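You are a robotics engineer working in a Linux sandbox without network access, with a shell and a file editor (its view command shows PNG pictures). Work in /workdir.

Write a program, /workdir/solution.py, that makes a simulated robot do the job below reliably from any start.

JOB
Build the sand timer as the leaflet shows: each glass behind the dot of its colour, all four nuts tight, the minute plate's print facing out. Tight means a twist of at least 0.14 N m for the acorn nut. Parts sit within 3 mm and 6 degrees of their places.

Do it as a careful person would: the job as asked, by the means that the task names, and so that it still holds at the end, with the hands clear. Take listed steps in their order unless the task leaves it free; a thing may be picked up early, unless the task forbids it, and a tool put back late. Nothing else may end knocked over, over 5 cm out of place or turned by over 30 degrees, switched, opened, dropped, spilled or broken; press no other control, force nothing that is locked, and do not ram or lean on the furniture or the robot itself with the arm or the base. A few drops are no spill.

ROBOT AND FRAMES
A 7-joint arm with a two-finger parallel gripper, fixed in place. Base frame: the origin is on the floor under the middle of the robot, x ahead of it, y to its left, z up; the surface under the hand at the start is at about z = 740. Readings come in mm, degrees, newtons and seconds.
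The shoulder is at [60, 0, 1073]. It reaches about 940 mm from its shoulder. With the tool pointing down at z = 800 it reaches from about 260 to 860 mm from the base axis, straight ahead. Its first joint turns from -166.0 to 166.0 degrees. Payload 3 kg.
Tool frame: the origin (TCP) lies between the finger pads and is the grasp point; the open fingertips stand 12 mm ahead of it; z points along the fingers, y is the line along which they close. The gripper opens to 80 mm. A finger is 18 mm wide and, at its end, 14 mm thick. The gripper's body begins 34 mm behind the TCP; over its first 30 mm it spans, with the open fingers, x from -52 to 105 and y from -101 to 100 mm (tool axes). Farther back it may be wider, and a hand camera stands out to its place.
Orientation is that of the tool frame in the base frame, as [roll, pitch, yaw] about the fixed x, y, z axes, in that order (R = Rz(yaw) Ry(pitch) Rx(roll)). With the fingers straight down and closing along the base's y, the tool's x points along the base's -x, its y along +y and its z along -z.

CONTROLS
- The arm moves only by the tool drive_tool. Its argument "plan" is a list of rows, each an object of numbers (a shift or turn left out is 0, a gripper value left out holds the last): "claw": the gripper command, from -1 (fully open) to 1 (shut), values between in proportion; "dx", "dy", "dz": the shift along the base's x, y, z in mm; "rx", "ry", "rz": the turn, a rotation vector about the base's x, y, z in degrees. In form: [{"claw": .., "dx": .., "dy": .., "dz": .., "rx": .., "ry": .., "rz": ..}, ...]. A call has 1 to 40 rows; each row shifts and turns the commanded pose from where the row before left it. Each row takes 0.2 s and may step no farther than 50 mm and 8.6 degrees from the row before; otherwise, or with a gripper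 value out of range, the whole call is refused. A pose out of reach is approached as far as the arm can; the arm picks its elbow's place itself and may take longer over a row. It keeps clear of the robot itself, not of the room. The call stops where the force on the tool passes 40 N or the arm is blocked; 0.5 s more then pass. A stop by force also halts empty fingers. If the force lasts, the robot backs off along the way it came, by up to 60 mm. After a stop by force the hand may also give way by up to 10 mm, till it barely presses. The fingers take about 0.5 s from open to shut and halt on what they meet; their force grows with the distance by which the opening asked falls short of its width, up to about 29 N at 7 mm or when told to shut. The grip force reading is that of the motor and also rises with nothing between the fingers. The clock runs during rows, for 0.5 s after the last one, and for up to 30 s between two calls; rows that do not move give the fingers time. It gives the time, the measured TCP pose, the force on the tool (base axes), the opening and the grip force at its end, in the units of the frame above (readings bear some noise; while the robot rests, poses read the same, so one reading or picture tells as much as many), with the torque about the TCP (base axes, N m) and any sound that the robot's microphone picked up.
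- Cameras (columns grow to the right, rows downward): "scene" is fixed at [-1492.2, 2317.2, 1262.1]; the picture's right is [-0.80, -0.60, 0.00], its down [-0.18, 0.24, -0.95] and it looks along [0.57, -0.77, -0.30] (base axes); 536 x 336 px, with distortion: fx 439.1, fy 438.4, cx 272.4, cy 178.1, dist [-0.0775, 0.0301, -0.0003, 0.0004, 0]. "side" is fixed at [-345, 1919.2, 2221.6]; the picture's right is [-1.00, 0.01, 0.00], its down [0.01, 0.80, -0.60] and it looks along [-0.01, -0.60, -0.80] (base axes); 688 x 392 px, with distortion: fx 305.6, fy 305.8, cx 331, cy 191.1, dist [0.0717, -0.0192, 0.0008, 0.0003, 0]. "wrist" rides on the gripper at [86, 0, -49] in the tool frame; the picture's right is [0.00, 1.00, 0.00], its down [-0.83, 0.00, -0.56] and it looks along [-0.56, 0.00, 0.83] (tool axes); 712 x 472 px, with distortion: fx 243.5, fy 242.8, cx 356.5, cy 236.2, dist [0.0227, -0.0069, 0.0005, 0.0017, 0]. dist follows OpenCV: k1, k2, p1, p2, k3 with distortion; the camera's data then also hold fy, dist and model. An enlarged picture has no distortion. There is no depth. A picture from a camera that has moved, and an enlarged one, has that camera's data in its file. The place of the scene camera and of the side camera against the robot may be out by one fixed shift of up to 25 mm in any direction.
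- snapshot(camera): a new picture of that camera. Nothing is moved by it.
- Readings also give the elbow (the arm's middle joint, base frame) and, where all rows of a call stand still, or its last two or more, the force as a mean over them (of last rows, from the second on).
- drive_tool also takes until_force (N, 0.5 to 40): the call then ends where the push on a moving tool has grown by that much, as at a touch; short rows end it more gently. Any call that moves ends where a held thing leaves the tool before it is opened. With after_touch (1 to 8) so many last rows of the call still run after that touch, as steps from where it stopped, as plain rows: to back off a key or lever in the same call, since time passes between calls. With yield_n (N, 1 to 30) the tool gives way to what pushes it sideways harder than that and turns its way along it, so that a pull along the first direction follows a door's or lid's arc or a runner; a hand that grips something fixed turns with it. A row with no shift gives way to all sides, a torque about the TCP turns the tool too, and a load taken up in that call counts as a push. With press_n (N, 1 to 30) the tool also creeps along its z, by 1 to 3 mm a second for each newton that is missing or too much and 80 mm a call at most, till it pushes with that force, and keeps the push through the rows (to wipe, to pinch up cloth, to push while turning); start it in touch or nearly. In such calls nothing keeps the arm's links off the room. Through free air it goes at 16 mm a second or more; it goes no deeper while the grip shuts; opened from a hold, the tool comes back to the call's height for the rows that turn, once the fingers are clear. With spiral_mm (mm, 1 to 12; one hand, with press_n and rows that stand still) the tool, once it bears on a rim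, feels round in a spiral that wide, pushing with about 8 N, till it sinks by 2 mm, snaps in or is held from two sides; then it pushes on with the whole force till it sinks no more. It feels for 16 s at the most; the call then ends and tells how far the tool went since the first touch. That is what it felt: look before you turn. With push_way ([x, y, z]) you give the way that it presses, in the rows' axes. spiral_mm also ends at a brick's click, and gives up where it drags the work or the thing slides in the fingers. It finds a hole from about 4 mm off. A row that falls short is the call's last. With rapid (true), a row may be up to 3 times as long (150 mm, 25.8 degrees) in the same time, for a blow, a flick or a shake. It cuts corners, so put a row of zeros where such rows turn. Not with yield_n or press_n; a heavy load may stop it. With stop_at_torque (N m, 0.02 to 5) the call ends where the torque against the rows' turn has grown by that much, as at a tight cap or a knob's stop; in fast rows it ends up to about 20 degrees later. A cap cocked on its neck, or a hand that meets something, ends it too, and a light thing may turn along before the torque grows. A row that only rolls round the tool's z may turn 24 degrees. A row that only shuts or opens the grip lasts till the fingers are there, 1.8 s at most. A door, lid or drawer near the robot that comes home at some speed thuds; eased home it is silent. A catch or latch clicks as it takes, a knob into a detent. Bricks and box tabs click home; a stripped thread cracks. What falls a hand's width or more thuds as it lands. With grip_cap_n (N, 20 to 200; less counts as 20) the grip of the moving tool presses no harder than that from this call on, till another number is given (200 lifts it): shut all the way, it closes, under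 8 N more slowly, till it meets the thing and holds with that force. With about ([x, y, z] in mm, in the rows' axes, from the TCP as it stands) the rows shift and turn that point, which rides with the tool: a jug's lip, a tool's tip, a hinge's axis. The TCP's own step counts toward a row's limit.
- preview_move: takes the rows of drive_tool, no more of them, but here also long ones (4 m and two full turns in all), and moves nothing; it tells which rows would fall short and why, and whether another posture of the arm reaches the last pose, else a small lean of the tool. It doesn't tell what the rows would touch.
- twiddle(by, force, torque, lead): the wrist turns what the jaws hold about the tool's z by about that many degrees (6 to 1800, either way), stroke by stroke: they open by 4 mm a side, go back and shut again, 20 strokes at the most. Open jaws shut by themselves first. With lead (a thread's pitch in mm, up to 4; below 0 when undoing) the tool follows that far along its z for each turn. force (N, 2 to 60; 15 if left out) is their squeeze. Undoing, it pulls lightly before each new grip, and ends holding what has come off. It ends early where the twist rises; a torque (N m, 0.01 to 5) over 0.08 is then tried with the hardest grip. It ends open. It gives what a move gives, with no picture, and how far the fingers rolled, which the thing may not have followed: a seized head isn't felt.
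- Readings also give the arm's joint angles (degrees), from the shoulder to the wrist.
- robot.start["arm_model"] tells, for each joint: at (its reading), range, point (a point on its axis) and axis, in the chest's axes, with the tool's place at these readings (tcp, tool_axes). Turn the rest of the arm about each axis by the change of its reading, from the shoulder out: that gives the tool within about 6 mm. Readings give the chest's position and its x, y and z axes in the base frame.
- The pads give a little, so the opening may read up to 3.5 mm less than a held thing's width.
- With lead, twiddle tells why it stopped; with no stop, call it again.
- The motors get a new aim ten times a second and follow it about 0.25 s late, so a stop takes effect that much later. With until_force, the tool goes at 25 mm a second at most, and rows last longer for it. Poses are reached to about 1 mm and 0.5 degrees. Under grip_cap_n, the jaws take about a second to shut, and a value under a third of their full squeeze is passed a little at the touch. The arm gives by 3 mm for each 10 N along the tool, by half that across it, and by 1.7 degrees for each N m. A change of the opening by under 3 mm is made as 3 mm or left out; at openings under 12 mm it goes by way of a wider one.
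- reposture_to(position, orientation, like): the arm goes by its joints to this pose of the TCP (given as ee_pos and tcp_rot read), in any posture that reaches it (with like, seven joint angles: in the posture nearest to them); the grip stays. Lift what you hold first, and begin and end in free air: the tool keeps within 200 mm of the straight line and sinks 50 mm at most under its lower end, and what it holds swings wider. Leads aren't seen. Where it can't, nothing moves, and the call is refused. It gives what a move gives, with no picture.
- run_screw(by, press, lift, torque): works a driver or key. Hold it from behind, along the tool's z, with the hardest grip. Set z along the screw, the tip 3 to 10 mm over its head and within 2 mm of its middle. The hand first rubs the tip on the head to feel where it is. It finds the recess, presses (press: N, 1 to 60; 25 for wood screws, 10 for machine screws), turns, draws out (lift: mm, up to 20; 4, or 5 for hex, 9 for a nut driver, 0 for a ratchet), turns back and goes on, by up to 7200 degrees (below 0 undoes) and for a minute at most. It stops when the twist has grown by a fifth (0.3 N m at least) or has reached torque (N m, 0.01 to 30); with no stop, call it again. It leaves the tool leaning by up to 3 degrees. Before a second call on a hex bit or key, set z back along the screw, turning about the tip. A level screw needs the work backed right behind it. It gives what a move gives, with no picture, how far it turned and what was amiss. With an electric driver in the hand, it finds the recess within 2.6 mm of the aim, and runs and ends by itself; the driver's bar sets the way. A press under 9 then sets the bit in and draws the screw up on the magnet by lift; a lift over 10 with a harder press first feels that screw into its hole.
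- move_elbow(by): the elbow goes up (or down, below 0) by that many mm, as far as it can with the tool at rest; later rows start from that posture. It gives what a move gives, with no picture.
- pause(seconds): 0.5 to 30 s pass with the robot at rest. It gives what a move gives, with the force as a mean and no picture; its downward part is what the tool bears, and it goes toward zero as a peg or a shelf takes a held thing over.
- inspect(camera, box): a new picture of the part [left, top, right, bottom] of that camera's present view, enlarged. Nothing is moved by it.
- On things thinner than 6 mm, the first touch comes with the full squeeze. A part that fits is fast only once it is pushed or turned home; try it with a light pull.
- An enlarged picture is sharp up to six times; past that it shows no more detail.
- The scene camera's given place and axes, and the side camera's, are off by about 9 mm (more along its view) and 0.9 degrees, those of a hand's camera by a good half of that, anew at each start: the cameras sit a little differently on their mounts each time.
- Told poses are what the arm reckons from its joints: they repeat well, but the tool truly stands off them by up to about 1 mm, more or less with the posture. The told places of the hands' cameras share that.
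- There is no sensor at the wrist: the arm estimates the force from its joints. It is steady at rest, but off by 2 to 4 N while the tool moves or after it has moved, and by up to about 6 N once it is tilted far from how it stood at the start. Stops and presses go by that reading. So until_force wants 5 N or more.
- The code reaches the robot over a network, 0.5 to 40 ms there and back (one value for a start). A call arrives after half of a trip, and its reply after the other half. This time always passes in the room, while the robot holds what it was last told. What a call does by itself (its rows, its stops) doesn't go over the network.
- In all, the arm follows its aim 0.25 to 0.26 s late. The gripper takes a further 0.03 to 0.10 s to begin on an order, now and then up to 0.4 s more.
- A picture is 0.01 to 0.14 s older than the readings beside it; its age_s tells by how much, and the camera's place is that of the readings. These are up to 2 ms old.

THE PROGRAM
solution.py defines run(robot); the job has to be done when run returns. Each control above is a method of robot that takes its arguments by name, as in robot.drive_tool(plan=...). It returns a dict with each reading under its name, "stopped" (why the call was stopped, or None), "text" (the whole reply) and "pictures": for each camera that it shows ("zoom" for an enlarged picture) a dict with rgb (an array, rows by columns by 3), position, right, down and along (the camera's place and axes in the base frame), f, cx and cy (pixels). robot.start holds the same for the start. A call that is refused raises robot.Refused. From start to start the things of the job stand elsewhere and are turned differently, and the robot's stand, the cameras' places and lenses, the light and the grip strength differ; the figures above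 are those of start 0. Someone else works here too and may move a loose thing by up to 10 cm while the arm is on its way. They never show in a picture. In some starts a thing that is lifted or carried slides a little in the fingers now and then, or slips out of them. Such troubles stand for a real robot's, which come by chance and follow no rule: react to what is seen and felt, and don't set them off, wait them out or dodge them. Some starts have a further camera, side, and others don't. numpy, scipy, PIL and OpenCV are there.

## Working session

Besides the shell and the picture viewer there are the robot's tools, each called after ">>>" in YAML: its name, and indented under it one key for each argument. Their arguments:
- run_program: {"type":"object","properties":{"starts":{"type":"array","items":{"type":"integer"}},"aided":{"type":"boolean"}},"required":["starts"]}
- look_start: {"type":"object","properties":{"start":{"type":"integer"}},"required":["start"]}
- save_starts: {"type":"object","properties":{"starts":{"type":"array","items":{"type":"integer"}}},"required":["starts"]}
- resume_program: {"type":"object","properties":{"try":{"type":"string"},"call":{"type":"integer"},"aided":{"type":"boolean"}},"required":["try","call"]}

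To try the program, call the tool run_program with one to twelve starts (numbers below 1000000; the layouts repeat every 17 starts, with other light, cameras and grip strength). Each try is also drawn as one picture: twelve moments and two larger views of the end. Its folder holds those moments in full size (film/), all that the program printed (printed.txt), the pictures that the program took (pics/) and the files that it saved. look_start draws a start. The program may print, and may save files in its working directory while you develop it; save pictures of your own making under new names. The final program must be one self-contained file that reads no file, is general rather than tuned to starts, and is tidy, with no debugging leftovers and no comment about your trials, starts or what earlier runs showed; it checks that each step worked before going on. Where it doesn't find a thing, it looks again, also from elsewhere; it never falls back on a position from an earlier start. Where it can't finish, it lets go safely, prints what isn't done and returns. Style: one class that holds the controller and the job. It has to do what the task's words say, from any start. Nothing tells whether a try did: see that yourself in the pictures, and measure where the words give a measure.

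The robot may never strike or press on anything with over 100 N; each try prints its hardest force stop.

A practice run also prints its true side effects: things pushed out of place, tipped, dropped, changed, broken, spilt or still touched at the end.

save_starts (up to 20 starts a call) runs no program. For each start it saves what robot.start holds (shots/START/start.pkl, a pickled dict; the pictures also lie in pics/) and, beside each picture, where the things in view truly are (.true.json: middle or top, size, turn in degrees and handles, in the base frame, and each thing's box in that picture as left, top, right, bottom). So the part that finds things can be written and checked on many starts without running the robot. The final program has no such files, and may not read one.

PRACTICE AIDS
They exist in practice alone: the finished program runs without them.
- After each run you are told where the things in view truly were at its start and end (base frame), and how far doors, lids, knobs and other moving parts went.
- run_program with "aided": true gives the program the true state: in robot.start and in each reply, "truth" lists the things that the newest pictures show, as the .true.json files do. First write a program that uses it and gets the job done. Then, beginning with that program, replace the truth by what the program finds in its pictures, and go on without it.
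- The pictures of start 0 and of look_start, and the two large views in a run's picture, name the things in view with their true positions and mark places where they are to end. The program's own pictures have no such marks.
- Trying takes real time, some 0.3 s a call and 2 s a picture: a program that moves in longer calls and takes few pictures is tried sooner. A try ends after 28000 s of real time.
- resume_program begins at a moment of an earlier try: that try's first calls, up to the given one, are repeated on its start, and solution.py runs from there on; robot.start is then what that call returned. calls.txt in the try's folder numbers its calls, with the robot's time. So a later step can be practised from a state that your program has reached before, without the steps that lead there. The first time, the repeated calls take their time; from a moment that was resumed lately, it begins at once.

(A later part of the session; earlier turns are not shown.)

```bash
cd /workdir; cat src/f_scene*
```

```text
# ---------------------------------------------------------------- finding things

# The kit's colours as polygons over log(red / green) and log(blue / green), each less that of the table.
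TINTS = {
    "table": [(-0.15, -0.15), (0.06, -0.15), (0.06, 0.09), (-0.15, 0.09)],
    "steel": [(0.08, 0.03), (0.28, 0.03), (0.26, 0.3), (0, 0.3), (0, 0.12), (0.08, 0.1)],
    "ivory": [(0.1, -0.12), (0.29, -0.12), (0.29, 0.02), (0.1, 0.02)],
    "wood": [(0.3, -0.06), (0.4, -0.05), (0.56, -0.35), (0.62, -0.55), (0.47, -0.55), (0.3, -0.35)],
    "walnut": [(0.29, 0.2), (0.3, 0.05), (0.41, -0.05), (0.57, -0.35), (0.72, -0.4), (0.68, -0.1), (0.42, 0.2)],
    "yellow": [(0, -2), (0.8, -2), (0.62, -0.6), (0.46, -0.55), (0.29, -0.35), (0.15, -0.25), (0, -0.3)],
    "red": [(0.72, -0.2), (2, -0.2), (2, 0.5), (0.55, 0.5), (0.6, 0.1)],
    "blue": [(-0.5, 0.36), (0.35, 0.36), (0.35, 2), (-0.5, 2)],
}
PALETTE = np.zeros((256, 256), np.uint8)
for number, polygon in enumerate(TINTS.values(), 1):
    cv2.fillPoly(PALETTE, [np.round(np.array(polygon) * 64 + 128).astype(np.int32)], number)
COLOURS = {"seat": ("wood",), "cap": ("steel",), "nut": ("yellow",), "spindle": ("wood",), "glass": ("blue", "yellow", "red")}
FLOORS = {"glass": (0, 6), "spindle": (0, 8)}
# The leans in which a part that is not upright may come to rest.
LEANS = {"seat": (90, 180), "glass": (90,), "cap": (90, 118, 180), "spindle": (90,), "nut": (90, 117)}
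LEAST_SCORE = {"seat": 0.74, "glass": 0.55, "cap": 0.6, "spindle": 0.55, "top": 0.5, "nut": 0.65, "plate": 0.45}
SURE_SCORE = {"seat": 0.82, "glass": 0.55, "cap": 0.66, "spindle": 0.55, "nut": 0.88}
SANDS = ("blue", "yellow", "red")
CELL, CELLS = 3.0, (560, 760)
MAP = np.array([[CELL, 0, -500], [0, CELL, -1140], [0, 0, 1]])


def tint(rgb):
    level = np.log(cv2.GaussianBlur(rgb.astype(np.float32), (0, 0), 0.8) + 6)
    return level[..., ::2] - level[..., 1:2]


def table_tint(rgb):
    """The table's tint in a picture that shows mostly table."""
    tints = tint(rgb).reshape(-1, 2)[::7]
    middle = np.median(tints[tints[:, 0] <= np.percentile(tints[:, 0], 40)], axis=0)
    return np.median(tints[(np.abs(tints - middle) < 0.08).all(1)], axis=0)


def coloured(view, *colours):
    """The mask of a view's pixels that have one of some colours."""
    if not hasattr(view, "colours"):
        index = np.clip((tint(view.rgb) - view.table) * 64 + 128.5, 0, 255).astype(np.uint8)
        view.colours = PALETTE[index[..., 1], index[..., 0]] * ~view.hidden
    return np.isin(np.arange(256), [1 + list(TINTS).index(colour) for colour in colours])[view.colours]


def flatten(view, mask, height):
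    """A view's mask as it falls on the map of a level plane, from 0 to 1."""
    plane = (inverse(view.pose) @ shift(z=height))[:3, [0, 1, 3]] @ MAP
    lens = np.array([[view.focal, 0, view.centre[0]], [0, view.focal, view.centre[1]], [0, 0, 1]])
    return cv2.warpPerspective(mask.astype(np.float32), lens @ plane, CELLS, flags=cv2.INTER_LINEAR | cv2.WARP_INVERSE_MAP)


def votes(views, height, *colours):
    """For each cell of the map at a height, the share of the views of it that show one of some colours."""
    seen = sum(flatten(view, ~view.hidden, height) for view in views)
    return sum(flatten(view, coloured(view, *colours), height) for view in views) / np.maximum(seen, 1.5)


def seen_through(views, height):
    """The cells of the map at a height through which some view shows the bare table."""
    masks = (morph(coloured(view, "table"), cv2.MORPH_ERODE, 3) for view in views)
    return sum(flatten(view, mask, height) for view, mask in zip(views, masks)) > 0.8


def cell_points(cells):
    return cells * CELL + MAP[:2, 2]


def cells_within(points):
    """The cells of the map inside the convex hull of some points."""
    hull = cv2.convexHull(np.round((points[:, :2] - MAP[:2, 2]) / CELL).astype(np.int32))
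    return cv2.fillConvexPoly(np.zeros(CELLS[::-1], np.uint8), hull, 1) > 0


def morph(mask, operation, size):
    disc = np.hypot(*np.indices((size, size)) - size // 2) < size / 2
    return cv2.morphologyEx(mask.astype(np.uint8), operation, disc.astype(np.uint8)) > 0


def oblong(cells):
    """The smallest oblong round some cells: its pose, with x along it, its length and its width."""
    middle, (length, width), angle = cv2.minAreaRect(cell_points(cells).astype(np.float32))
    return shift(*middle) @ turn(z=angle + 90 * (width > length)), max(length, width) + CELL, min(length, width) + CELL


def patches(mask):
    """For each patch of a mask: its pixels, as rows of column and row."""
    count, labels, boxes, _ = cv2.connectedComponentsWithStats(mask.astype(np.uint8))
    return [np.argwhere(labels[y:y + h, x:x + w] == label)[:, ::-1] + [x, y]
            for label, (x, y, w, h, area) in enumerate(boxes) if label and area > 3]


def find_base(views, table):
    """The base's pose, found by its row of three dots, and the dots' colours from -x to +x."""
    best = 0.3, None, None
    for view in views:
        dots = []
        for colour in SANDS:
            for patch in patches(coloured(view, colour)):
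                points = cast(view, patch, table + DECK)
                if all(5 < side < 22 for side in cv2.minAreaRect(points[:, :2].astype(np.float32))[1]):
                    dots.append((colour, points.mean(0)))
        for row in permutations(dots, 3):
            colours, (first, middle, last) = zip(*row)
            if len(set(colours)) == 3 and abs(np.linalg.norm(last - first) - 92) < 7 \
                    and np.linalg.norm(first + last - 2 * middle) < 6:
                pose = shift(*middle) @ turn(z=heading(last - first)) @ shift(0, -DOT_Y, -DECK)
                near = crop([view], pose[:3, 3], 130)
                pose = refine(near, base_edges, pose, 2 * np.eye(6), (4, 2, 1))
                score = match(near, base_edges, pose, 1.0) - match(near, base_edges, pose @ shift(0, 2 * DOT_Y) @ turn(z=180), 1.0) / 2
                if score > best[0]:
                    best = score, shift(*apply(pose, [0, 0, DECK])[:2], table) @ turn(z=heading(pose[:3, 0])), colours
    return best[1:]


def calibrate(views, base):
    """From views of the base: the correction to the camera's told pose, the base's pose and the misfit in mm."""
    pairs = []
    for view in views:
        guesses = search([view], bare_base_edges, base, grid_shifts(24, 2), 3)[0], find_base([view], base[2, 3])[0]
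        poses = [refine([view], bare_base_edges, guess, 3 * np.eye(6), (4, 3, 2, 1, 0.6, 0.4))
                 for guess in guesses if guess is not None]
        pose = max(poses, key=lambda pose: match([view], bare_base_edges, pose))
        points, pixels, normals = snap(view, bare_base_edges, pose, 0.5)
        if match([view], bare_base_edges, pose) > 0.8 and len(points) > 250:
            pairs.append((view, apply(inverse(pose), points), pixels, normals))

    def unpack(x):
        return shift(*x[:3]) @ turn(*x[3:6]), nudge(base, np.r_[x[6:9], 0, 0, x[9]])

    def errors(x):
        correction, pose = unpack(x)
        rows = [x[:10] / [20, 20, 20, 2, 2, 2, 50, 50, 0.25, 10], x[10:] / np.tile([0.2] * 3 + [0.04] * 3, len(pairs))]
        for (view, points, pixels, normals), play in zip(pairs, x[10:].reshape(-1, 6)):
            camera = SimpleNamespace(pose=nudge(view.pose @ correction, play), focal=view.focal, centre=view.centre)
            seen, depth = project(camera, apply(pose, points))
            rows.append(((seen - pixels) * normals).sum(1) * depth / view.focal * 3)
        return np.concatenate(rows)

    if len(pairs) < 3:
        return np.eye(4), base, np.inf
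    rough = least_squares(errors, np.zeros(10 + 6 * len(pairs)), max_nfev=8)
    fit = least_squares(errors, rough.x, loss="soft_l1", max_nfev=12)
    return *unpack(fit.x), np.abs(fit.x[10:].reshape(-1, 6)[:, :3]).max()


def find_table(bare):
    """The corners of the table's top, counter-clockwise, from the cells seen bare."""
    pose, length, width = oblong(max(patches(morph(bare, cv2.MORPH_OPEN, 5)), key=len))
    return apply(pose, np.array([(1, 1, 0), (-1, 1, 0), (-1, -1, 0), (1, -1, 0)]) * [length / 2, width / 2, 0])


def find_leaflet(views, table, covered):
    """The leaflet's pose, at the middle of its foot with y leading back, from the cells that it covers."""
    paper = covered & (votes(views, table, "steel", "ivory") > 0.5)
    sheets = patches(morph(paper, cv2.MORPH_OPEN, 5))
    if not sheets:
        return None
    hull = cv2.convexHull(cell_points(max(sheets, key=len)).astype(np.float32))
    hull = cv2.approxPolyDP(hull, 8, True)[:, 0]
    sides = [shift(*(a + b) / 2, table) @ turn(z=heading(b - a)) for a, b in zip(hull, np.roll(hull, -1, 0))]
    poses = []
    for side in sides:
        if side[:2, 1] @ unit(side[:2, 3]) > 0.7:
            near = crop(views, side[:3, 3] + [0, 0, 20], 260, 4)
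            shifts = grid_shifts(1, 1 / 20, side[:3, :2].T * [[100], [20]])
            pose = shift(*shifts[match_shifts(near, leaflet_edges, side, shifts, 5).argmax()]) @ side
            pose = refine(near, leaflet_edges, pose, LEVEL * 5, (10, 6, 3, 2))
            poses.append((match(near, leaflet_edges, pose, 3), pose))
    score, pose = max(poses, key=lambda entry: entry[0], default=(0, None))
    return pose if score > 0.5 else None


def foot_of(kind, pose):
    """The height of a part's lowest point."""
    return apply(pose, np.vstack(SOLIDS[kind]))[:, 2].min()


def resting(kind, spot, yaw, lean):
    """The pose of a part that leans by some angle and touches the level of a spot."""
    pose = turn(z=yaw) @ turn(y=lean) @ shift(z=-HEIGHTS[kind] / 2)
    return shift(*spot) @ shift(z=-foot_of(kind, pose)) @ pose


def middle_of(part):
    return apply(part.pose, [0, 0, HEIGHTS[part.kind] / 2])


def is_upright(part):
    return part.pose[2, 2] > 0.9


def search(views, edges, pose, shifts, slack):
    """The best of some shifts of a pose, and its match."""
    scores = match_shifts(views, edges, pose, shifts, slack)
    return shift(*shifts[scores.argmax()]) @ pose, scores.max()


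def overlap(views, kind, pose):
    """How well a turned part's silhouette agrees with what is not bare table in the views, from 0 to 1."""
    both = either = 0
    for view in views:
        shape = SimpleNamespace(**{**vars(view), "hidden": np.zeros_like(view.hidden)})
        hide(shape, [apply(pose, solid) for solid in SOLIDS[kind]])
        scale = view.focal / project(view, pose[:3, 3])[1]
        around = cv2.distanceTransform((~shape.hidden).astype(np.uint8), cv2.DIST_L2, 3) < 7 * scale
        seen = np.where(shape.hidden, ~coloured(view, "table"), coloured(view, *COLOURS[kind])) & around & ~view.hidden
        both += (seen & shape.hidden).sum() / scale
        either += ((seen | shape.hidden) & ~view.hidden).sum() / scale
    return both / max(either, 1)


def settle(views, kind, pose, freedom):
    """A part fitted to the views from a close guess, with its score."""
    pose = refine(views, EDGES[kind], pose, freedom)
    score = match(views, EDGES[kind], pose, 0.5)
    if kind in ("seat", "cap", "nut"):
        share = 0.25 if kind == "cap" else 0.5
        score += share * (overlap(views, kind, pose) - score)
    return SimpleNamespace(kind=kind, pose=pose, score=score, colour=None)


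def best_of(parts):
    return max(parts, key=lambda part: part.score)


def locate_standing(views, kind, place, reach, table):
    """A turned part that stands within reach of a place, on the table or in its holder."""
    near = crop(views, np.r_[place[:2], table + HEIGHTS[kind] / 2], HEIGHTS[kind] / 2 + reach + 8)
    guesses = [search(near, EDGES[kind], shift(*place[:2], table + floor), grid_shifts(reach, 1.5), 1.5)[0]
               for floor in FLOORS.get(kind, (0,))]
    return best_of(settle(near, kind, guess, LEVEL[:2]) for guess in guesses)


def locate_fallen(views, kind, place, reach, floor):
    """A turned part that lies or stands on its head within reach of a place; for a glass that is the sand's place."""
    height = HEIGHTS[kind]
    near = crop(views, np.r_[place[:2], floor + RADII[kind]], height * (0.8 if kind == "glass" else 0.5) + reach + 8)
    yaws = {"glass": range(0, 360, 6), "spindle": range(0, 180, 6)}.get(kind, range(0, 360, 20))
    rests = [resting(kind, [*place[:2], floor], yaw, lean) @ shift(z=24 * (kind == "glass"))
             for lean in LEANS[kind] for yaw in (yaws if lean < 180 else [0])]
    rests = [search(near, EDGES[kind], pose, grid_shifts(reach, 1.5), 1.5) for pose in rests]
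    rests.sort(key=lambda entry: -entry[1] - overlap(near, kind, entry[0]))
    return best_of(settle(near, kind, pose, LEVEL * [[1], [1], [5]]) for pose, _ in rests[:4])


def locate_top(views, guess):
    """The top, level or propped on something, from a guess at its outline on the table."""
    near = crop(views, guess[:3, 3], 125)
    shifts = np.vstack([grid_shifts(12, 3) + [0, 0, z] for z in (0, 6, 12, 18)])
    leans = (0, 0), (-8, 0), (8, 0), (0, -7), (0, 7)
    guesses = [search(near, top_edges, guess @ turn(z=a) @ turn(*lean), shifts, 3) for a in (-4, 0, 4) for lean in leans]
    guesses.sort(key=lambda entry: -entry[1])
    return best_of(settle(near, "top", refine(near, top_edges, pose, 3 * np.eye(6), (5, 3, 2)), np.eye(6))
                   for pose, _ in guesses[:3])


def print_seen(views, pose):
    """The share of the plate's -y face that the views show in the colours of its printed dots."""
    face = apply(pose, corners(np.arange(-63, 63.5, 0.5), (-1.5,), np.arange(13, 30)))
    shares = [0.0]
    for view in views:
        pixels = project(view, face)[0]
        if angle_between(view.pose[:3, 3] - pose[:3, 3], -pose[:3, 1]) < 72 and in_frame(view, pixels).all():
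            shares.append(coloured(view, "red", "blue")[tuple(pixels.round().astype(int).T[::-1])].mean())
    return max(shares)


def locate_plate(views, guess):
    """The plate standing in its block, from a guess at the block's outline."""
    near = crop(views, guess[:3, 3], 90, 4)
    shifts = grid_shifts(1, 1 / 10, guess[:3, :2].T * [[14], [10]])
    pose = max((search(near, plate_edges, guess @ turn(z=a), shifts, 1.5) for a in range(-8, 9, 2)), key=lambda entry: entry[1])[0]
    plate = settle(near, "plate", pose, LEVEL)
    front, back = print_seen(views, plate.pose), print_seen(views, plate.pose @ turn(z=180))
    plate.pose = plate.pose @ turn(z=180 * (back > front))
    plate.score *= max(front, back) > 0.004
    return plate


def peaks(scores, least, spacing, most):
    """The places of the highest cells of a map."""
    scores, found = scores.copy(), []
    while len(found) < most and scores.max() > least:
        cell = np.unravel_index(scores.argmax(), scores.shape)[::-1]
        found.append(cell_points(np.array(cell)))
        cv2.circle(scores, tuple(map(int, cell)), int(spacing / CELL), 0, -1)
    return found


def spots(scores, radius):
    """How much each cell of a map stands out as the middle of a round spot."""
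    inner, outer = (int(2 * r / CELL) | 1 for r in (0.7 * radius, radius + 10))
    ring = cv2.circle(np.zeros((outer + 2, outer + 2), np.float32), (outer // 2 + 1,) * 2, outer // 2, 1)
    return cv2.blur(scores, (inner, inner)) - cv2.filter2D(scores, -1, ring / ring.sum())


def oblongs(mask, lengths, widths):
    """The poses of the patches of a map that have a given size."""
    shapes = [oblong(patch) for size in (5, 11) for patch in patches(morph(mask, cv2.MORPH_OPEN, size))]
    return [pose for pose, length, width in shapes if lengths[0] < length < lengths[1] and widths[0] < width < widths[1]]


def distinct(parts):
    """The parts that pass for real, best first, and one for each place."""
    kept = []
    for part in sorted(parts, key=lambda part: -part.score):
        if part.score > LEAST_SCORE[part.kind] and all(np.linalg.norm(middle_of(part) - middle_of(other)) > 18 for other in kept):
            kept.append(part)
    return kept


def find_turned(views, table, area, kind, colour, count):
    """At most so many turned parts of one kind and colour within an area of the map."""
    height, radius = HEIGHTS[kind], RADII[kind]
    low = votes(views, table + 12, colour) * (area & ~seen_through(views, table + 12))
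    if kind == "spindle":
        wood = np.minimum(votes(views, table + 60, colour), votes(views, table + 88, colour))
        seeds = peaks(cv2.blur(wood, (3, 3)) * (area & ~seen_through(views, table + 88)), 0.45, 20, 30)
    elif kind == "glass":
        seeds = peaks(spots(votes(views, table + 28, colour), 15) * (area & ~seen_through(views, table + 28)), 0.25, 20, 3)
    else:
        seeds = peaks(spots(low, radius) * area, 0.25, 20, 14)
    found = [locate_standing(views, kind, seed, 15 if height > 50 else 8, table) for seed in seeds]
    sure = [part for part in distinct(found) if part.score > SURE_SCORE[kind]]
    if len(sure) < count:
        if height > 50:
            seeds = [cell_points(patch).mean(0) for patch in patches(low > 0.5) if 25 < len(patch) < 350]
        seeds = [seed for seed in seeds if all(np.linalg.norm(seed - part.pose[:2, 3]) > 25 for part in sure)]
        found += [locate_fallen(views, kind, seed, 24 if height > 50 else 8, table) for seed in seeds[:8]]
    return distinct(found)[:count]


def find_parts(views, table, area, wanted):
    """The loose parts within an area of the map, given a list of the kinds and colours wanted."""
    parts = []
    for kind, colour in dict.fromkeys(wanted):
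        if kind == "top":
            outlines = oblongs(area & morph(votes(views, table + 20, colour) > 0.5, cv2.MORPH_CLOSE, 7), (150, 230), (50, 125))
            found = distinct(locate_top(views, shift(z=table) @ pose) for pose in outlines)[:1]
        elif kind == "plate":
            outlines = oblongs(area & ~seen_through(views, table + 8), (70, 145), (28, 64))
            found = distinct(locate_plate(views, shift(z=table + 5) @ pose) for pose in outlines)[:1]
        else:
            found = find_turned(views, table, area, kind, colour, wanted.count((kind, colour)))
        for part in found:
            part.colour = colour
        parts += found
    return parts


def relocate(view, part, reach, table):
    """A loose part as a view shows it, within reach of where it was."""
    if part.kind in PROFILES and not is_upright(part) and HEIGHTS[part.kind] < 50:
        return locate_fallen([view], part.kind, middle_of(part), reach, foot_of(part.kind, part.pose))
    if part.kind in PROFILES and is_upright(part) and part.pose[2, 3] < table + 10:
        found = locate_standing([view], part.kind, part.pose[:3, 3], reach, table)
        found.pose[:3, :3] = part.pose[:3, :3]
        return found
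    edges, turns = EDGES[part.kind], (-3, 0, 3) if part.kind in ("top", "plate") else (-8, -4, 0, 4, 8)
    guesses = [search([view], edges, nudge(part.pose, [0, 0, 0, 0, 0, a]), grid_shifts(reach, 1.5), 1.5) for a in turns]
    freedom = np.eye(6) if part.kind == "top" else LEVEL * [[1], [1], [3]]
    return settle([view], part.kind, max(guesses, key=lambda entry: entry[1])[0], freedom)


def locate_held(view, kind, tool, hold):
    """The pose of a held part as a view shows it, also where it has slid or swung in the fingers."""
    edges, (across, closing, along) = EDGES[kind], tool[:3, :3].T
    freedom, rolls, trust = np.eye(6), (0, -5, 5), 0.05
    if kind == "plate":
        freedom, rolls, trust = LEVEL * [[1], [1], [0.3]], (0,), 0.15
    swings = [tool @ shift(z=PAD) @ turn(roll, a) @ shift(z=-PAD) @ hold for roll in rolls for a in range(-24, 25, 4)]
    guesses = [search([view], edges, pose, grid_shifts(9, 1.5, np.array([across, along])), 1.5) for pose in swings]
    guesses.sort(key=lambda entry: -entry[1])
    poses = [refine([view], edges, pose, freedom) for pose in [tool @ hold] + [pose for pose, _ in guesses[:4]]]
    scores = [match([view], edges, pose, 0.5) for pose in poses]
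    scores[0] += trust
    pose = poses[np.argmax(scores)]
    if HEIGHTS[kind] > 50 and angle_between(pose[:3, 2], (tool @ hold)[:3, 2]) < 1.6:
        # The pads square a tall part more truly than a picture can show.
        pose = shift(*apply(pose, [0, 0, 60]) - apply(tool @ hold, [0, 0, 60])) @ tool @ hold
        pose = refine([view], edges, pose, np.eye(6)[:3], (0.6, 0.4, 0.4))
    return pose


def locate_fitted(view, kind, place, shifts):
    """How far a part sits from its place, searching over some shifts; None if the view doesn't show it there."""
    pose = refine([view], EDGES[kind], search([view], EDGES[kind], place, shifts, 0.7)[0], np.eye(6)[:3])
    return pose[:3, 3] - place[:3, 3] if match([view], EDGES[kind], pose, 0.5) > (0.6 if kind == "nut" else 0.4) else None


def plate_in_slot(end, out):
    """The plate's pose on the base with one end so far out over the slot's rim and the other on the slot's floor."""
    pitch = np.degrees(np.arcsin(SLOT_DEPTH / (130 - out)))
    return shift(end * SLOT_END, SLOT_Y, DECK) @ turn(y=-end * pitch) @ shift(x=end * (out - 65))


def locate_in_slot(view, base):
    """How well a view shows the plate in the base's slot, which end stands out (0 for neither), and how far."""
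    floor = shift(0, SLOT_Y, DECK - SLOT_DEPTH)
    cases = [(0, 0, floor)] + [(end, out, plate_in_slot(end, out)) for end in (-1, 1) for out in range(0, 60, 3)]
    along, across = base[:3, :2].T
    freedom = [[*along, 0, 0, 0], [*across / 3, 0, 0, 0], [0, 0, 0, *along], [0, 0, 0, 0, 0, 0.3]]
    fits = []
    for end, out, pose in cases:
        leaning = [base @ floor @ turn(x=lean) @ inverse(floor) @ pose for lean in range(-8, 9, 2)]
        pose = max(leaning, key=lambda pose: match([view], plate_edges, pose, 1.0))
        fits.append((match([view], plate_edges, refine([view], plate_edges, pose, freedom, (1.0, 0.6, 0.4)), 0.5), end, out))
    return max(fits)


def find_fixtures(covered, parts, table):
    """Points over the low things that are no loose parts: the racks, the plate's block and whatever else is there."""
    for part in parts:
        if part.pose[2, 3] < table + {"top": 17, "plate": 0}.get(part.kind, 3) or not is_upright(part):
            covered = covered & ~morph(cells_within(apply(part.pose, np.vstack(SOLIDS[part.kind]))), cv2.MORPH_DILATE, 5)
    points = cell_points(2 * np.argwhere(morph(covered, cv2.MORPH_OPEN, 5)[::2, ::2])[:, ::-1])
    return np.c_[points, np.full(len(points), table + 16)]


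def find_walls(outline):
    """The table's edges other than the one toward the robot, as inward normals and offsets: walls may stand there."""
    normals = unit(np.roll(outline, -1, 0) - outline)[:, 1::-1] * [-1, 1]
    return sorted(zip(normals, (normals * outline[:, :2]).sum(1)), key=lambda wall: wall[1])[:3]
```

```bash
cd /workdir; cat src/g_arm* src/h_plan*
```

```text
# ---------------------------------------------------------------- the arm

DOWN = np.diag([-1.0, 1.0, -1.0, 1.0])


def read_arm(start):
    """The arm's kinematic model, moved into the base frame."""
    model = start["arm_model"]
    chest = shift(*start["chest position"])
    chest[:3, :3] = np.transpose(start["chest axes"])
    axes = unit(np.array(model["axis"]) @ chest[:3, :3].T)
    tool = shift(*model["tcp"])
    tool[:3, :3] = Rotation.from_matrix(np.transpose(model["tool_axes"])).as_matrix()
    return SimpleNamespace(at=np.array(model["at"]), limits=np.array(model["range"]).T, axes=axes,
                           crosses=np.array([np.cross(np.eye(3), axis) for axis in axes]),
                           points=apply(chest, model["point"]), tool=chest @ tool)


def forward(arm, joints):
    """For rows of joint angles: the tool's poses, and each joint's axis and a point on it."""
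    angles = np.radians(joints - arm.at)[..., None, None]
    turns = np.eye(3) + np.sin(angles) * arm.crosses + (1 - np.cos(angles)) * (arm.crosses @ arm.crosses)
    links = np.tile(np.eye(4), joints.shape + (1, 1))
    links[..., :3, :3] = turns
    links[..., :3, 3] = arm.points - (turns @ arm.points[..., None])[..., 0]
    for i in range(1, 7):
        links[:, i] = links[:, i - 1] @ links[:, i]
    axes = (links[..., :3, :3] @ arm.axes[..., None])[..., 0]
    points = (links[..., :3, :3] @ arm.points[..., None])[..., 0] + links[..., :3, 3]
    return links[:, 6] @ arm.tool, axes, points


def solve_arm(arm, poses, joints, rounds, upright=0.0):
    """Joint angles that reach the poses, found from a guess, and whether each does so within the joints' ranges.

    With upright above zero the elbow is drawn to stand over the line from the shoulder to the wrist.
    """
    joints = np.array(joints, float)
    for _ in range(rounds):
        tool, axes, points = forward(arm, joints)
        rotation = Rotation.from_matrix(poses[:, :3, :3] @ tool[:, :3, :3].transpose(0, 2, 1)).as_rotvec()
        error = np.c_[(poses[:, :3, 3] - tool[:, :3, 3]) / 400, rotation]
        slopes = np.concatenate([np.cross(axes, tool[:, None, :3, 3] - points) / 400, axes], 2)
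        damping = (1e-4 + 0.05 * (error ** 2).sum(1))[:, None, None] * np.eye(6)
        solver = slopes @ np.linalg.inv(slopes.transpose(0, 2, 1) @ slopes + damping)
        pull = -upright * np.radians(joints) * [0, 0, 1, 0, 0.1, 0, 0]
        error -= (pull[:, None] @ slopes)[:, 0]
        joints += np.clip(np.degrees(pull + (solver @ error[..., None])[..., 0]), -25, 25)
        joints[:, 3] = np.maximum(joints[:, 3], 31)
    tool = forward(arm, joints)[0]
    reached = (np.abs(tool - poses)[:, :3].reshape(-1, 12) < np.tile([0.01, 0.01, 0.01, 1.0], 3)).all(1)
    return joints, reached & ((joints > arm.limits[0] + 2) & (joints < arm.limits[1] - 2)).all(1)


def postures(arm, poses):
    """The usual posture, elbow up, for each of some tool poses, and whether it is in reach."""
    poses = np.asarray(poses)
    joints = np.tile([0.0, 25, 0, 105, 0, 50, 0], (len(poses), 1))
    joints[:, 0] = heading((poses[:, :3, 3] - 200 * poses[:, :3, 2] - arm.points[0]).T)
    tool = forward(arm, joints)[0]
    relative = tool[:, :3, :3].transpose(0, 2, 1) @ poses[:, :3, :3]
    joints[:, 6] = np.degrees(np.arctan2(relative[:, 1, 0] - relative[:, 0, 1], relative[:, 0, 0] + relative[:, 1, 1]))
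    joints = solve_arm(arm, poses, joints, 16, upright=0.5)[0]
    middle = arm.limits[:, 6].mean()
    joints[:, 6] = (joints[:, 6] - middle + 180) % 360 - 180 + middle
    return solve_arm(arm, poses, joints, 6)



# ---------------------------------------------------------------- planning

WIDTHS = {"seat": 30, "glass": 20, "cap": 27, "spindle": 18, "top": 50, "nut": 22, "plate": 3}
# How high over its foot the fingertips take a standing part, and how far from its foot they take a lying one.
TIPS = {"seat": 11, "glass": 82, "cap": 7, "spindle": 82, "top": 1.5, "nut": 2, "plate": 20}
GRIP_POINTS = {"seat": 12, "glass": 88, "cap": 9, "spindle": 89, "nut": 9.5}
PAD = 3.3
GATE_HEIGHT, GATE_RADII = 300.0, (400.0, 560.0)
YAWS = range(0, 360, 10)


def grid(xs, ys, z, spacing=6):
    return corners(*(np.linspace(*ends, 2 + int(np.ptp(ends) / spacing)) for ends in (xs, ys)), (z,))


def cloud(kind):
    """Points that cover a part's surface."""
    if kind == "plate":
        return np.vstack([grid((-65, 65), (-1.5, 1.5), z) for z in (16, 32)])
    if kind == "top":
        return np.vstack([grid(*np.c_[solid.min(0), solid.max(0)][:2], 12) for solid in SOLIDS[kind]])
    levels = np.linspace(HEIGHTS[kind], 0, 2 + int(HEIGHTS[kind] / 8))
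    return np.vstack([circle_edge(0, 0, level, max(2, *(r for r, z in PROFILES[kind] if z >= level - 2)), 6)[:, :3]
                      for level in levels])


CLOUDS = {kind: cloud(kind) for kind in WIDTHS}
BASE_CLOUD = np.vstack([grid((-105, 105), (-70, 46), DECK, 8)]
                       + [circle_edge(x, y, z, 2.9)[::2, :3] for x, y in RODS for z in np.arange(ROD_TIP, DECK, -10)])
LEAFLET_CLOUD = apply(turn(x=90 - LEAFLET_LEAN), grid((-LEAFLET_WIDTH / 2, LEAFLET_WIDTH / 2), (0, LEAFLET_LENGTH + 6), 2, 12))
PEG_CLOUD = corners((-3, 3), (-3, 3), (12, 22, 32, 42))


def pointing(yaw, tilt=0.0):
    """The tool's turn with the camera's side toward a heading; a tilt above zero leans the hand away from that side."""
    return turn(z=yaw + 180) @ DOWN @ turn(y=tilt)


def pinch(tips, yaw, tilt):
    """The tool's pose with the pads' middle over the origin and the fingertips at a height."""
    reach = 8.9 * np.cos(np.radians(tilt)) + 9.2 * abs(np.sin(np.radians(tilt)))
    return shift(z=tips + reach) @ pointing(yaw, tilt) @ shift(z=-PAD)


def opening(kind):
    return WIDTHS[kind] + (20 if kind in ("top", "plate") else 14)


def grasps(part):
    """Groups of tool poses that take a part, the plainest first; within a group it sits alike in the fingers."""
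    kind, pose, tips = part.kind, part.pose, TIPS[part.kind]
    if kind == "plate":
        return [[pose @ turn(z=end) @ shift(z=5) @ turn(x=side * roll) @ shift(x=-59) @ pinch(tips - 5, 0, tilt)]
                for roll in (0, 5, 9, 13) for tilt in (25, 15, 35) for end in (0, 180) for side in (-1, 1)[:2 if roll else 1]]
    if kind == "top":
        return [[pose @ turn(z=end) @ shift(x=x) @ pinch(tips, 0, tilt) for end in (0, 180)]
                for x in (0, -15, 15, -28, 28) for tilt in (0, 15, -15, 30)]
    if is_upright(part):
        high = 16 if kind == "cap" else max(tips, 8)
        stances = [(tips, tilt) for tilt in (0, -10, 10, 20, -20, 30, 40, 50)] + [(high, 55)]
        return [[pose @ pinch(tips, yaw, tilt) for yaw in range(0, 360, 10 if tilt < 30 else 5)] for tips, tilt in stances]
    if pose[2, 2] < -0.9:
        head = pose @ shift(z=HEIGHTS[kind]) @ turn(x=180)
        return [[head @ pinch(max(1.5, HEIGHTS[kind] - 19), yaw, tilt) for yaw in YAWS] for tilt in (50, 0, 25)]
    point, floor = apply(pose, [0, 0, GRIP_POINTS[kind]]), foot_of(kind, pose)
    below, tips = shift(*point[:2], floor) @ turn(z=heading(pose[:3, 2])), max(1.3, point[2] - floor - 11)
    return [[below @ pinch(tips, yaw, tilt)] for yaw, tilt in ((180, 50), (0, -25), (180, 0), (0, 0), (180, 25))]


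def hold_of(part, tool):
    """A part's pose in the tool's frame once the pads have centred and squared it."""
    (x, _, z), axis = apply(inverse(tool), part.pose[:3, 3]), part.pose[:3, 2] @ tool[:3, :3]
    reverse = part.kind == "plate" and part.pose[:3, 1] @ tool[:3, 1] < 0
    return shift(x, 0, z) @ turn(y=heading(axis[[2, 0]])) @ turn(z=180 * reverse)


def wall_room(scene, points):
    """How far points lie inside the walls."""
    return np.min([points[..., :2] @ normal - offset for normal, offset in scene.walls], axis=0)


def room(scene, poses, solids):
    """For each tool pose, how far some convex solids that ride with the tool keep from the scene's points and walls."""
    vertices = np.vstack(solids)
    span = np.linalg.norm(vertices, axis=1).max() + 30
    near = scene.points[((scene.points > poses[:, :3, 3].min(0) - span) & (scene.points < poses[:, :3, 3].max(0) + span)).all(1)]
    planes = [np.unique(ConvexHull(solid).equations.round(3), axis=0) for solid in solids]
    result = []
    for pose in poses:
        local = (near - pose[:3, 3]) @ pose[:3, :3]
        local = local[((local > vertices.min(0) - 30) & (local < vertices.max(0) + 30)).all(1)]
        gaps = [(local @ faces[:, :3].T + faces[:, 3]).max(1).min(initial=30) for faces in planes]
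        result.append(min(*gaps, wall_room(scene, apply(pose, vertices)).min()))
    return np.array(result)


def lowest(scene, poses, solids):
    """For each tool pose, how far some solids that ride with the tool keep above the table."""
    return (poses[:, 2, :3] @ np.vstack(solids).T).min(1) + poses[:, 2, 3] - scene.table


def comfort(arm, scene, poses, gap):
    """How roomy and easy each tool pose is; minus infinity where it is blocked or out of reach."""
    poses = np.asarray(poses)
    joints, reached = postures(arm, poses)
    reached &= (np.abs(joints - arm.limits[:, None]) > 3.5 + scene.spare).all((0, 2)) & (lowest(scene, poses, fingers(gap)) > 0)
    merits = np.full(len(poses), -np.inf)
    if reached.any():
        poses, joints = poses[reached], joints[reached]
        elbow, wrist = forward(arm, joints)[2][:, [3, 5]].transpose(1, 0, 2)
        links = [np.minimum(np.minimum(wall_room(scene, middle), middle[:, 2] - scene.table), scene.tree.query(middle)[0]) - 65
                 for middle in (wrist, wrist + 100 * unit(elbow - wrist))]
        body = np.min([room(scene, poses, BODY), lowest(scene, poses, BODY), *links], axis=0)
        tips = room(scene, poses, fingers(gap))
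        strain = 0.3 * np.maximum(0, 55 - joints[:, 3]) + 0.01 * np.abs(joints[:, 6] - arm.limits[:, 6].mean())
        merit = 5 * np.log(np.clip(body, 1, 20) * np.clip(tips, 1, 10) / 200) - strain
        merits[reached] = np.where((body > 1 + scene.spare) & (tips > scene.spare), merit, -np.inf)
    return merits


def between(start, goal, spacing):
    step = difference(start, goal)
    return [nudge(start, step * share) for share in np.linspace(0, 1, 2 + int(np.linalg.norm(step[:3]) / spacing))]


def gate_of(arm, table, pose):
    """The pose, high up and near the robot, from which the arm may swing freely."""
    outward = pose[:2, 3] - arm.points[0, :2]
    place = arm.points[0, :2] + unit(outward) * np.clip(np.linalg.norm(outward), *GATE_RADII)
    return shift(*place - pose[:2, 3], table + GATE_HEIGHT - pose[2, 3]) @ pose


def route(arm, scene, poses, gap, load):
    """The best way from a gate to one of some tool poses, straight down at the end, with a load as solids."""
    poses = np.reshape(poses, (-1, 4, 4))
    merits = comfort(arm, scene, poses, gap) if len(poses) else np.zeros(0)
    for index in np.argsort(-merits)[:min(8, np.isfinite(merits).sum())]:
        pose, gate = poses[index], gate_of(arm, scene.table, poses[index])
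        foot = lowest(scene, pose[None], fingers(gap) + [load])[0]
        for lift in dict.fromkeys(max(45, height - foot) for height in (175, 140, 105, 70)):
            lifted = shift(z=lift) @ pose
            across = between(lifted, gate, 30)
            merit = comfort(arm, scene, between(pose, lifted, 20) + across, gap).min()
            if np.isfinite(merit) and room(scene, np.array(across), [load]).min() > 4.5 + scene.spare:
                return SimpleNamespace(pose=pose, lifted=lifted, gate=gate, merit=merit)
    return None


def load_of(kind, hold):
    """The corners of the box round a held part, in the tool's frame."""
    vertices = np.vstack(SOLIDS[kind])
    return apply(hold, corners(*np.c_[vertices.min(0), vertices.max(0)]))


def route_to(arm, scene, kind, hold, goals):
    """The best way to bring a held part to one of some poses."""
    return route(arm, scene, [goal @ inverse(hold) for goal in goals], WIDTHS[kind] + 10, load_of(kind, hold))


def transfer(arm, scene, part, goals):
    """The best way to take a part so that it can be brought to one of the poses that goals gives for its hold."""
    best, groups = None, grasps(part)
    for rank, group in enumerate(groups):
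        cost, hold = 6 * rank / len(groups), hold_of(part, group[0])
        if best and best.merit > -4 - cost:
            break
        taking = route(arm, scene, group, opening(part.kind), load_of(part.kind, hold))
        putting = taking and route_to(arm, scene, part.kind, hold, goals(hold))
        if putting:
            taking.part, taking.merit = part, taking.merit + putting.merit - cost
            best = taking if not best or taking.merit > best.merit else best
    return best


def free_spots(arm, scene, radius):
    """Places on the table, within easy reach and clear for some radius, that have the most room round them."""
    places = np.array([arm.points[0] * [1, 1, 0] + apply(turn(z=a), [r, 0, scene.table])
                       for r in range(380, 700, 30) for a in range(-120, 121, 4)])
    places = places[scene.area[tuple(np.round((places[:, :2] - MAP[:2, 2]) / CELL).astype(int).T[::-1])]]
    low, high = (KDTree(scene.points[scene.points[:, 2] > scene.table + z, :2]).query(places[:, :2])[0] for z in (0, 45))
    scores = np.minimum(low, radius + 50) + np.minimum(np.minimum(high, wall_room(scene, places)), 200) / 3
    found = []
    for index in np.argsort(-scores):
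        if len(found) < 5 and low[index] > radius and all(np.linalg.norm(places[index] - other) > 90 for other in found):
            found.append(places[index])
    return found


def rests(arm, scene, kind):
    """Lists of poses in which to leave a part on the table, the best first: upright, about to stand up, and lying."""
    spots = [] if kind == "plate" else free_spots(arm, scene, 115 if kind == "top" else 45)
    for lean in (0, 15, 28, 39) if kind in ("seat", "cap", "nut") else (0,):
        yield [resting(kind, spot, yaw, side) for spot in spots for yaw in range(0, 360, 30) for side in {-lean, lean}]
    if kind in GRIP_POINTS and spots:
        poses = [resting(kind, spot, yaw, lean) for spot in spots for yaw in range(0, 360, 20) for lean in (-90, 90)]
        merits = comfort(arm, scene, [grasps(SimpleNamespace(kind=kind, pose=pose))[0][0] for pose in poses], opening(kind))
        yield [pose for pose, merit in zip(poses, merits) if merit > merits.max() - 3]
        yield [resting(kind, spot, yaw, lean) for spot in spots for yaw in range(0, 360, 30) for lean in (-105, 105)]


def push_poses(end, x):
    """Tool poses on the base with the outside of a wide open finger in the slot's line at x, facing the middle."""
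    stances = (90, 20), (90, 30), (90, 14), (-90, -20), (-90, -14)
    return np.array([shift(x + end * 54.2, SLOT_Y) @ pinch(37, yaw, tilt) for yaw, tilt in stances])


def come_to_rest(kind, pose):
    """The pose in which a part settles, upright or lying, from where it is let go."""
    spot = [*apply(pose, [0, 0, HEIGHTS[kind] / 2])[:2], foot_of(kind, pose)]
    if pose[2, 2] > 0.7:
        return resting(kind, spot, heading(pose[:3, 0]), 0)
    return resting(kind, spot, heading(pose[:3, 2]), 90)
```

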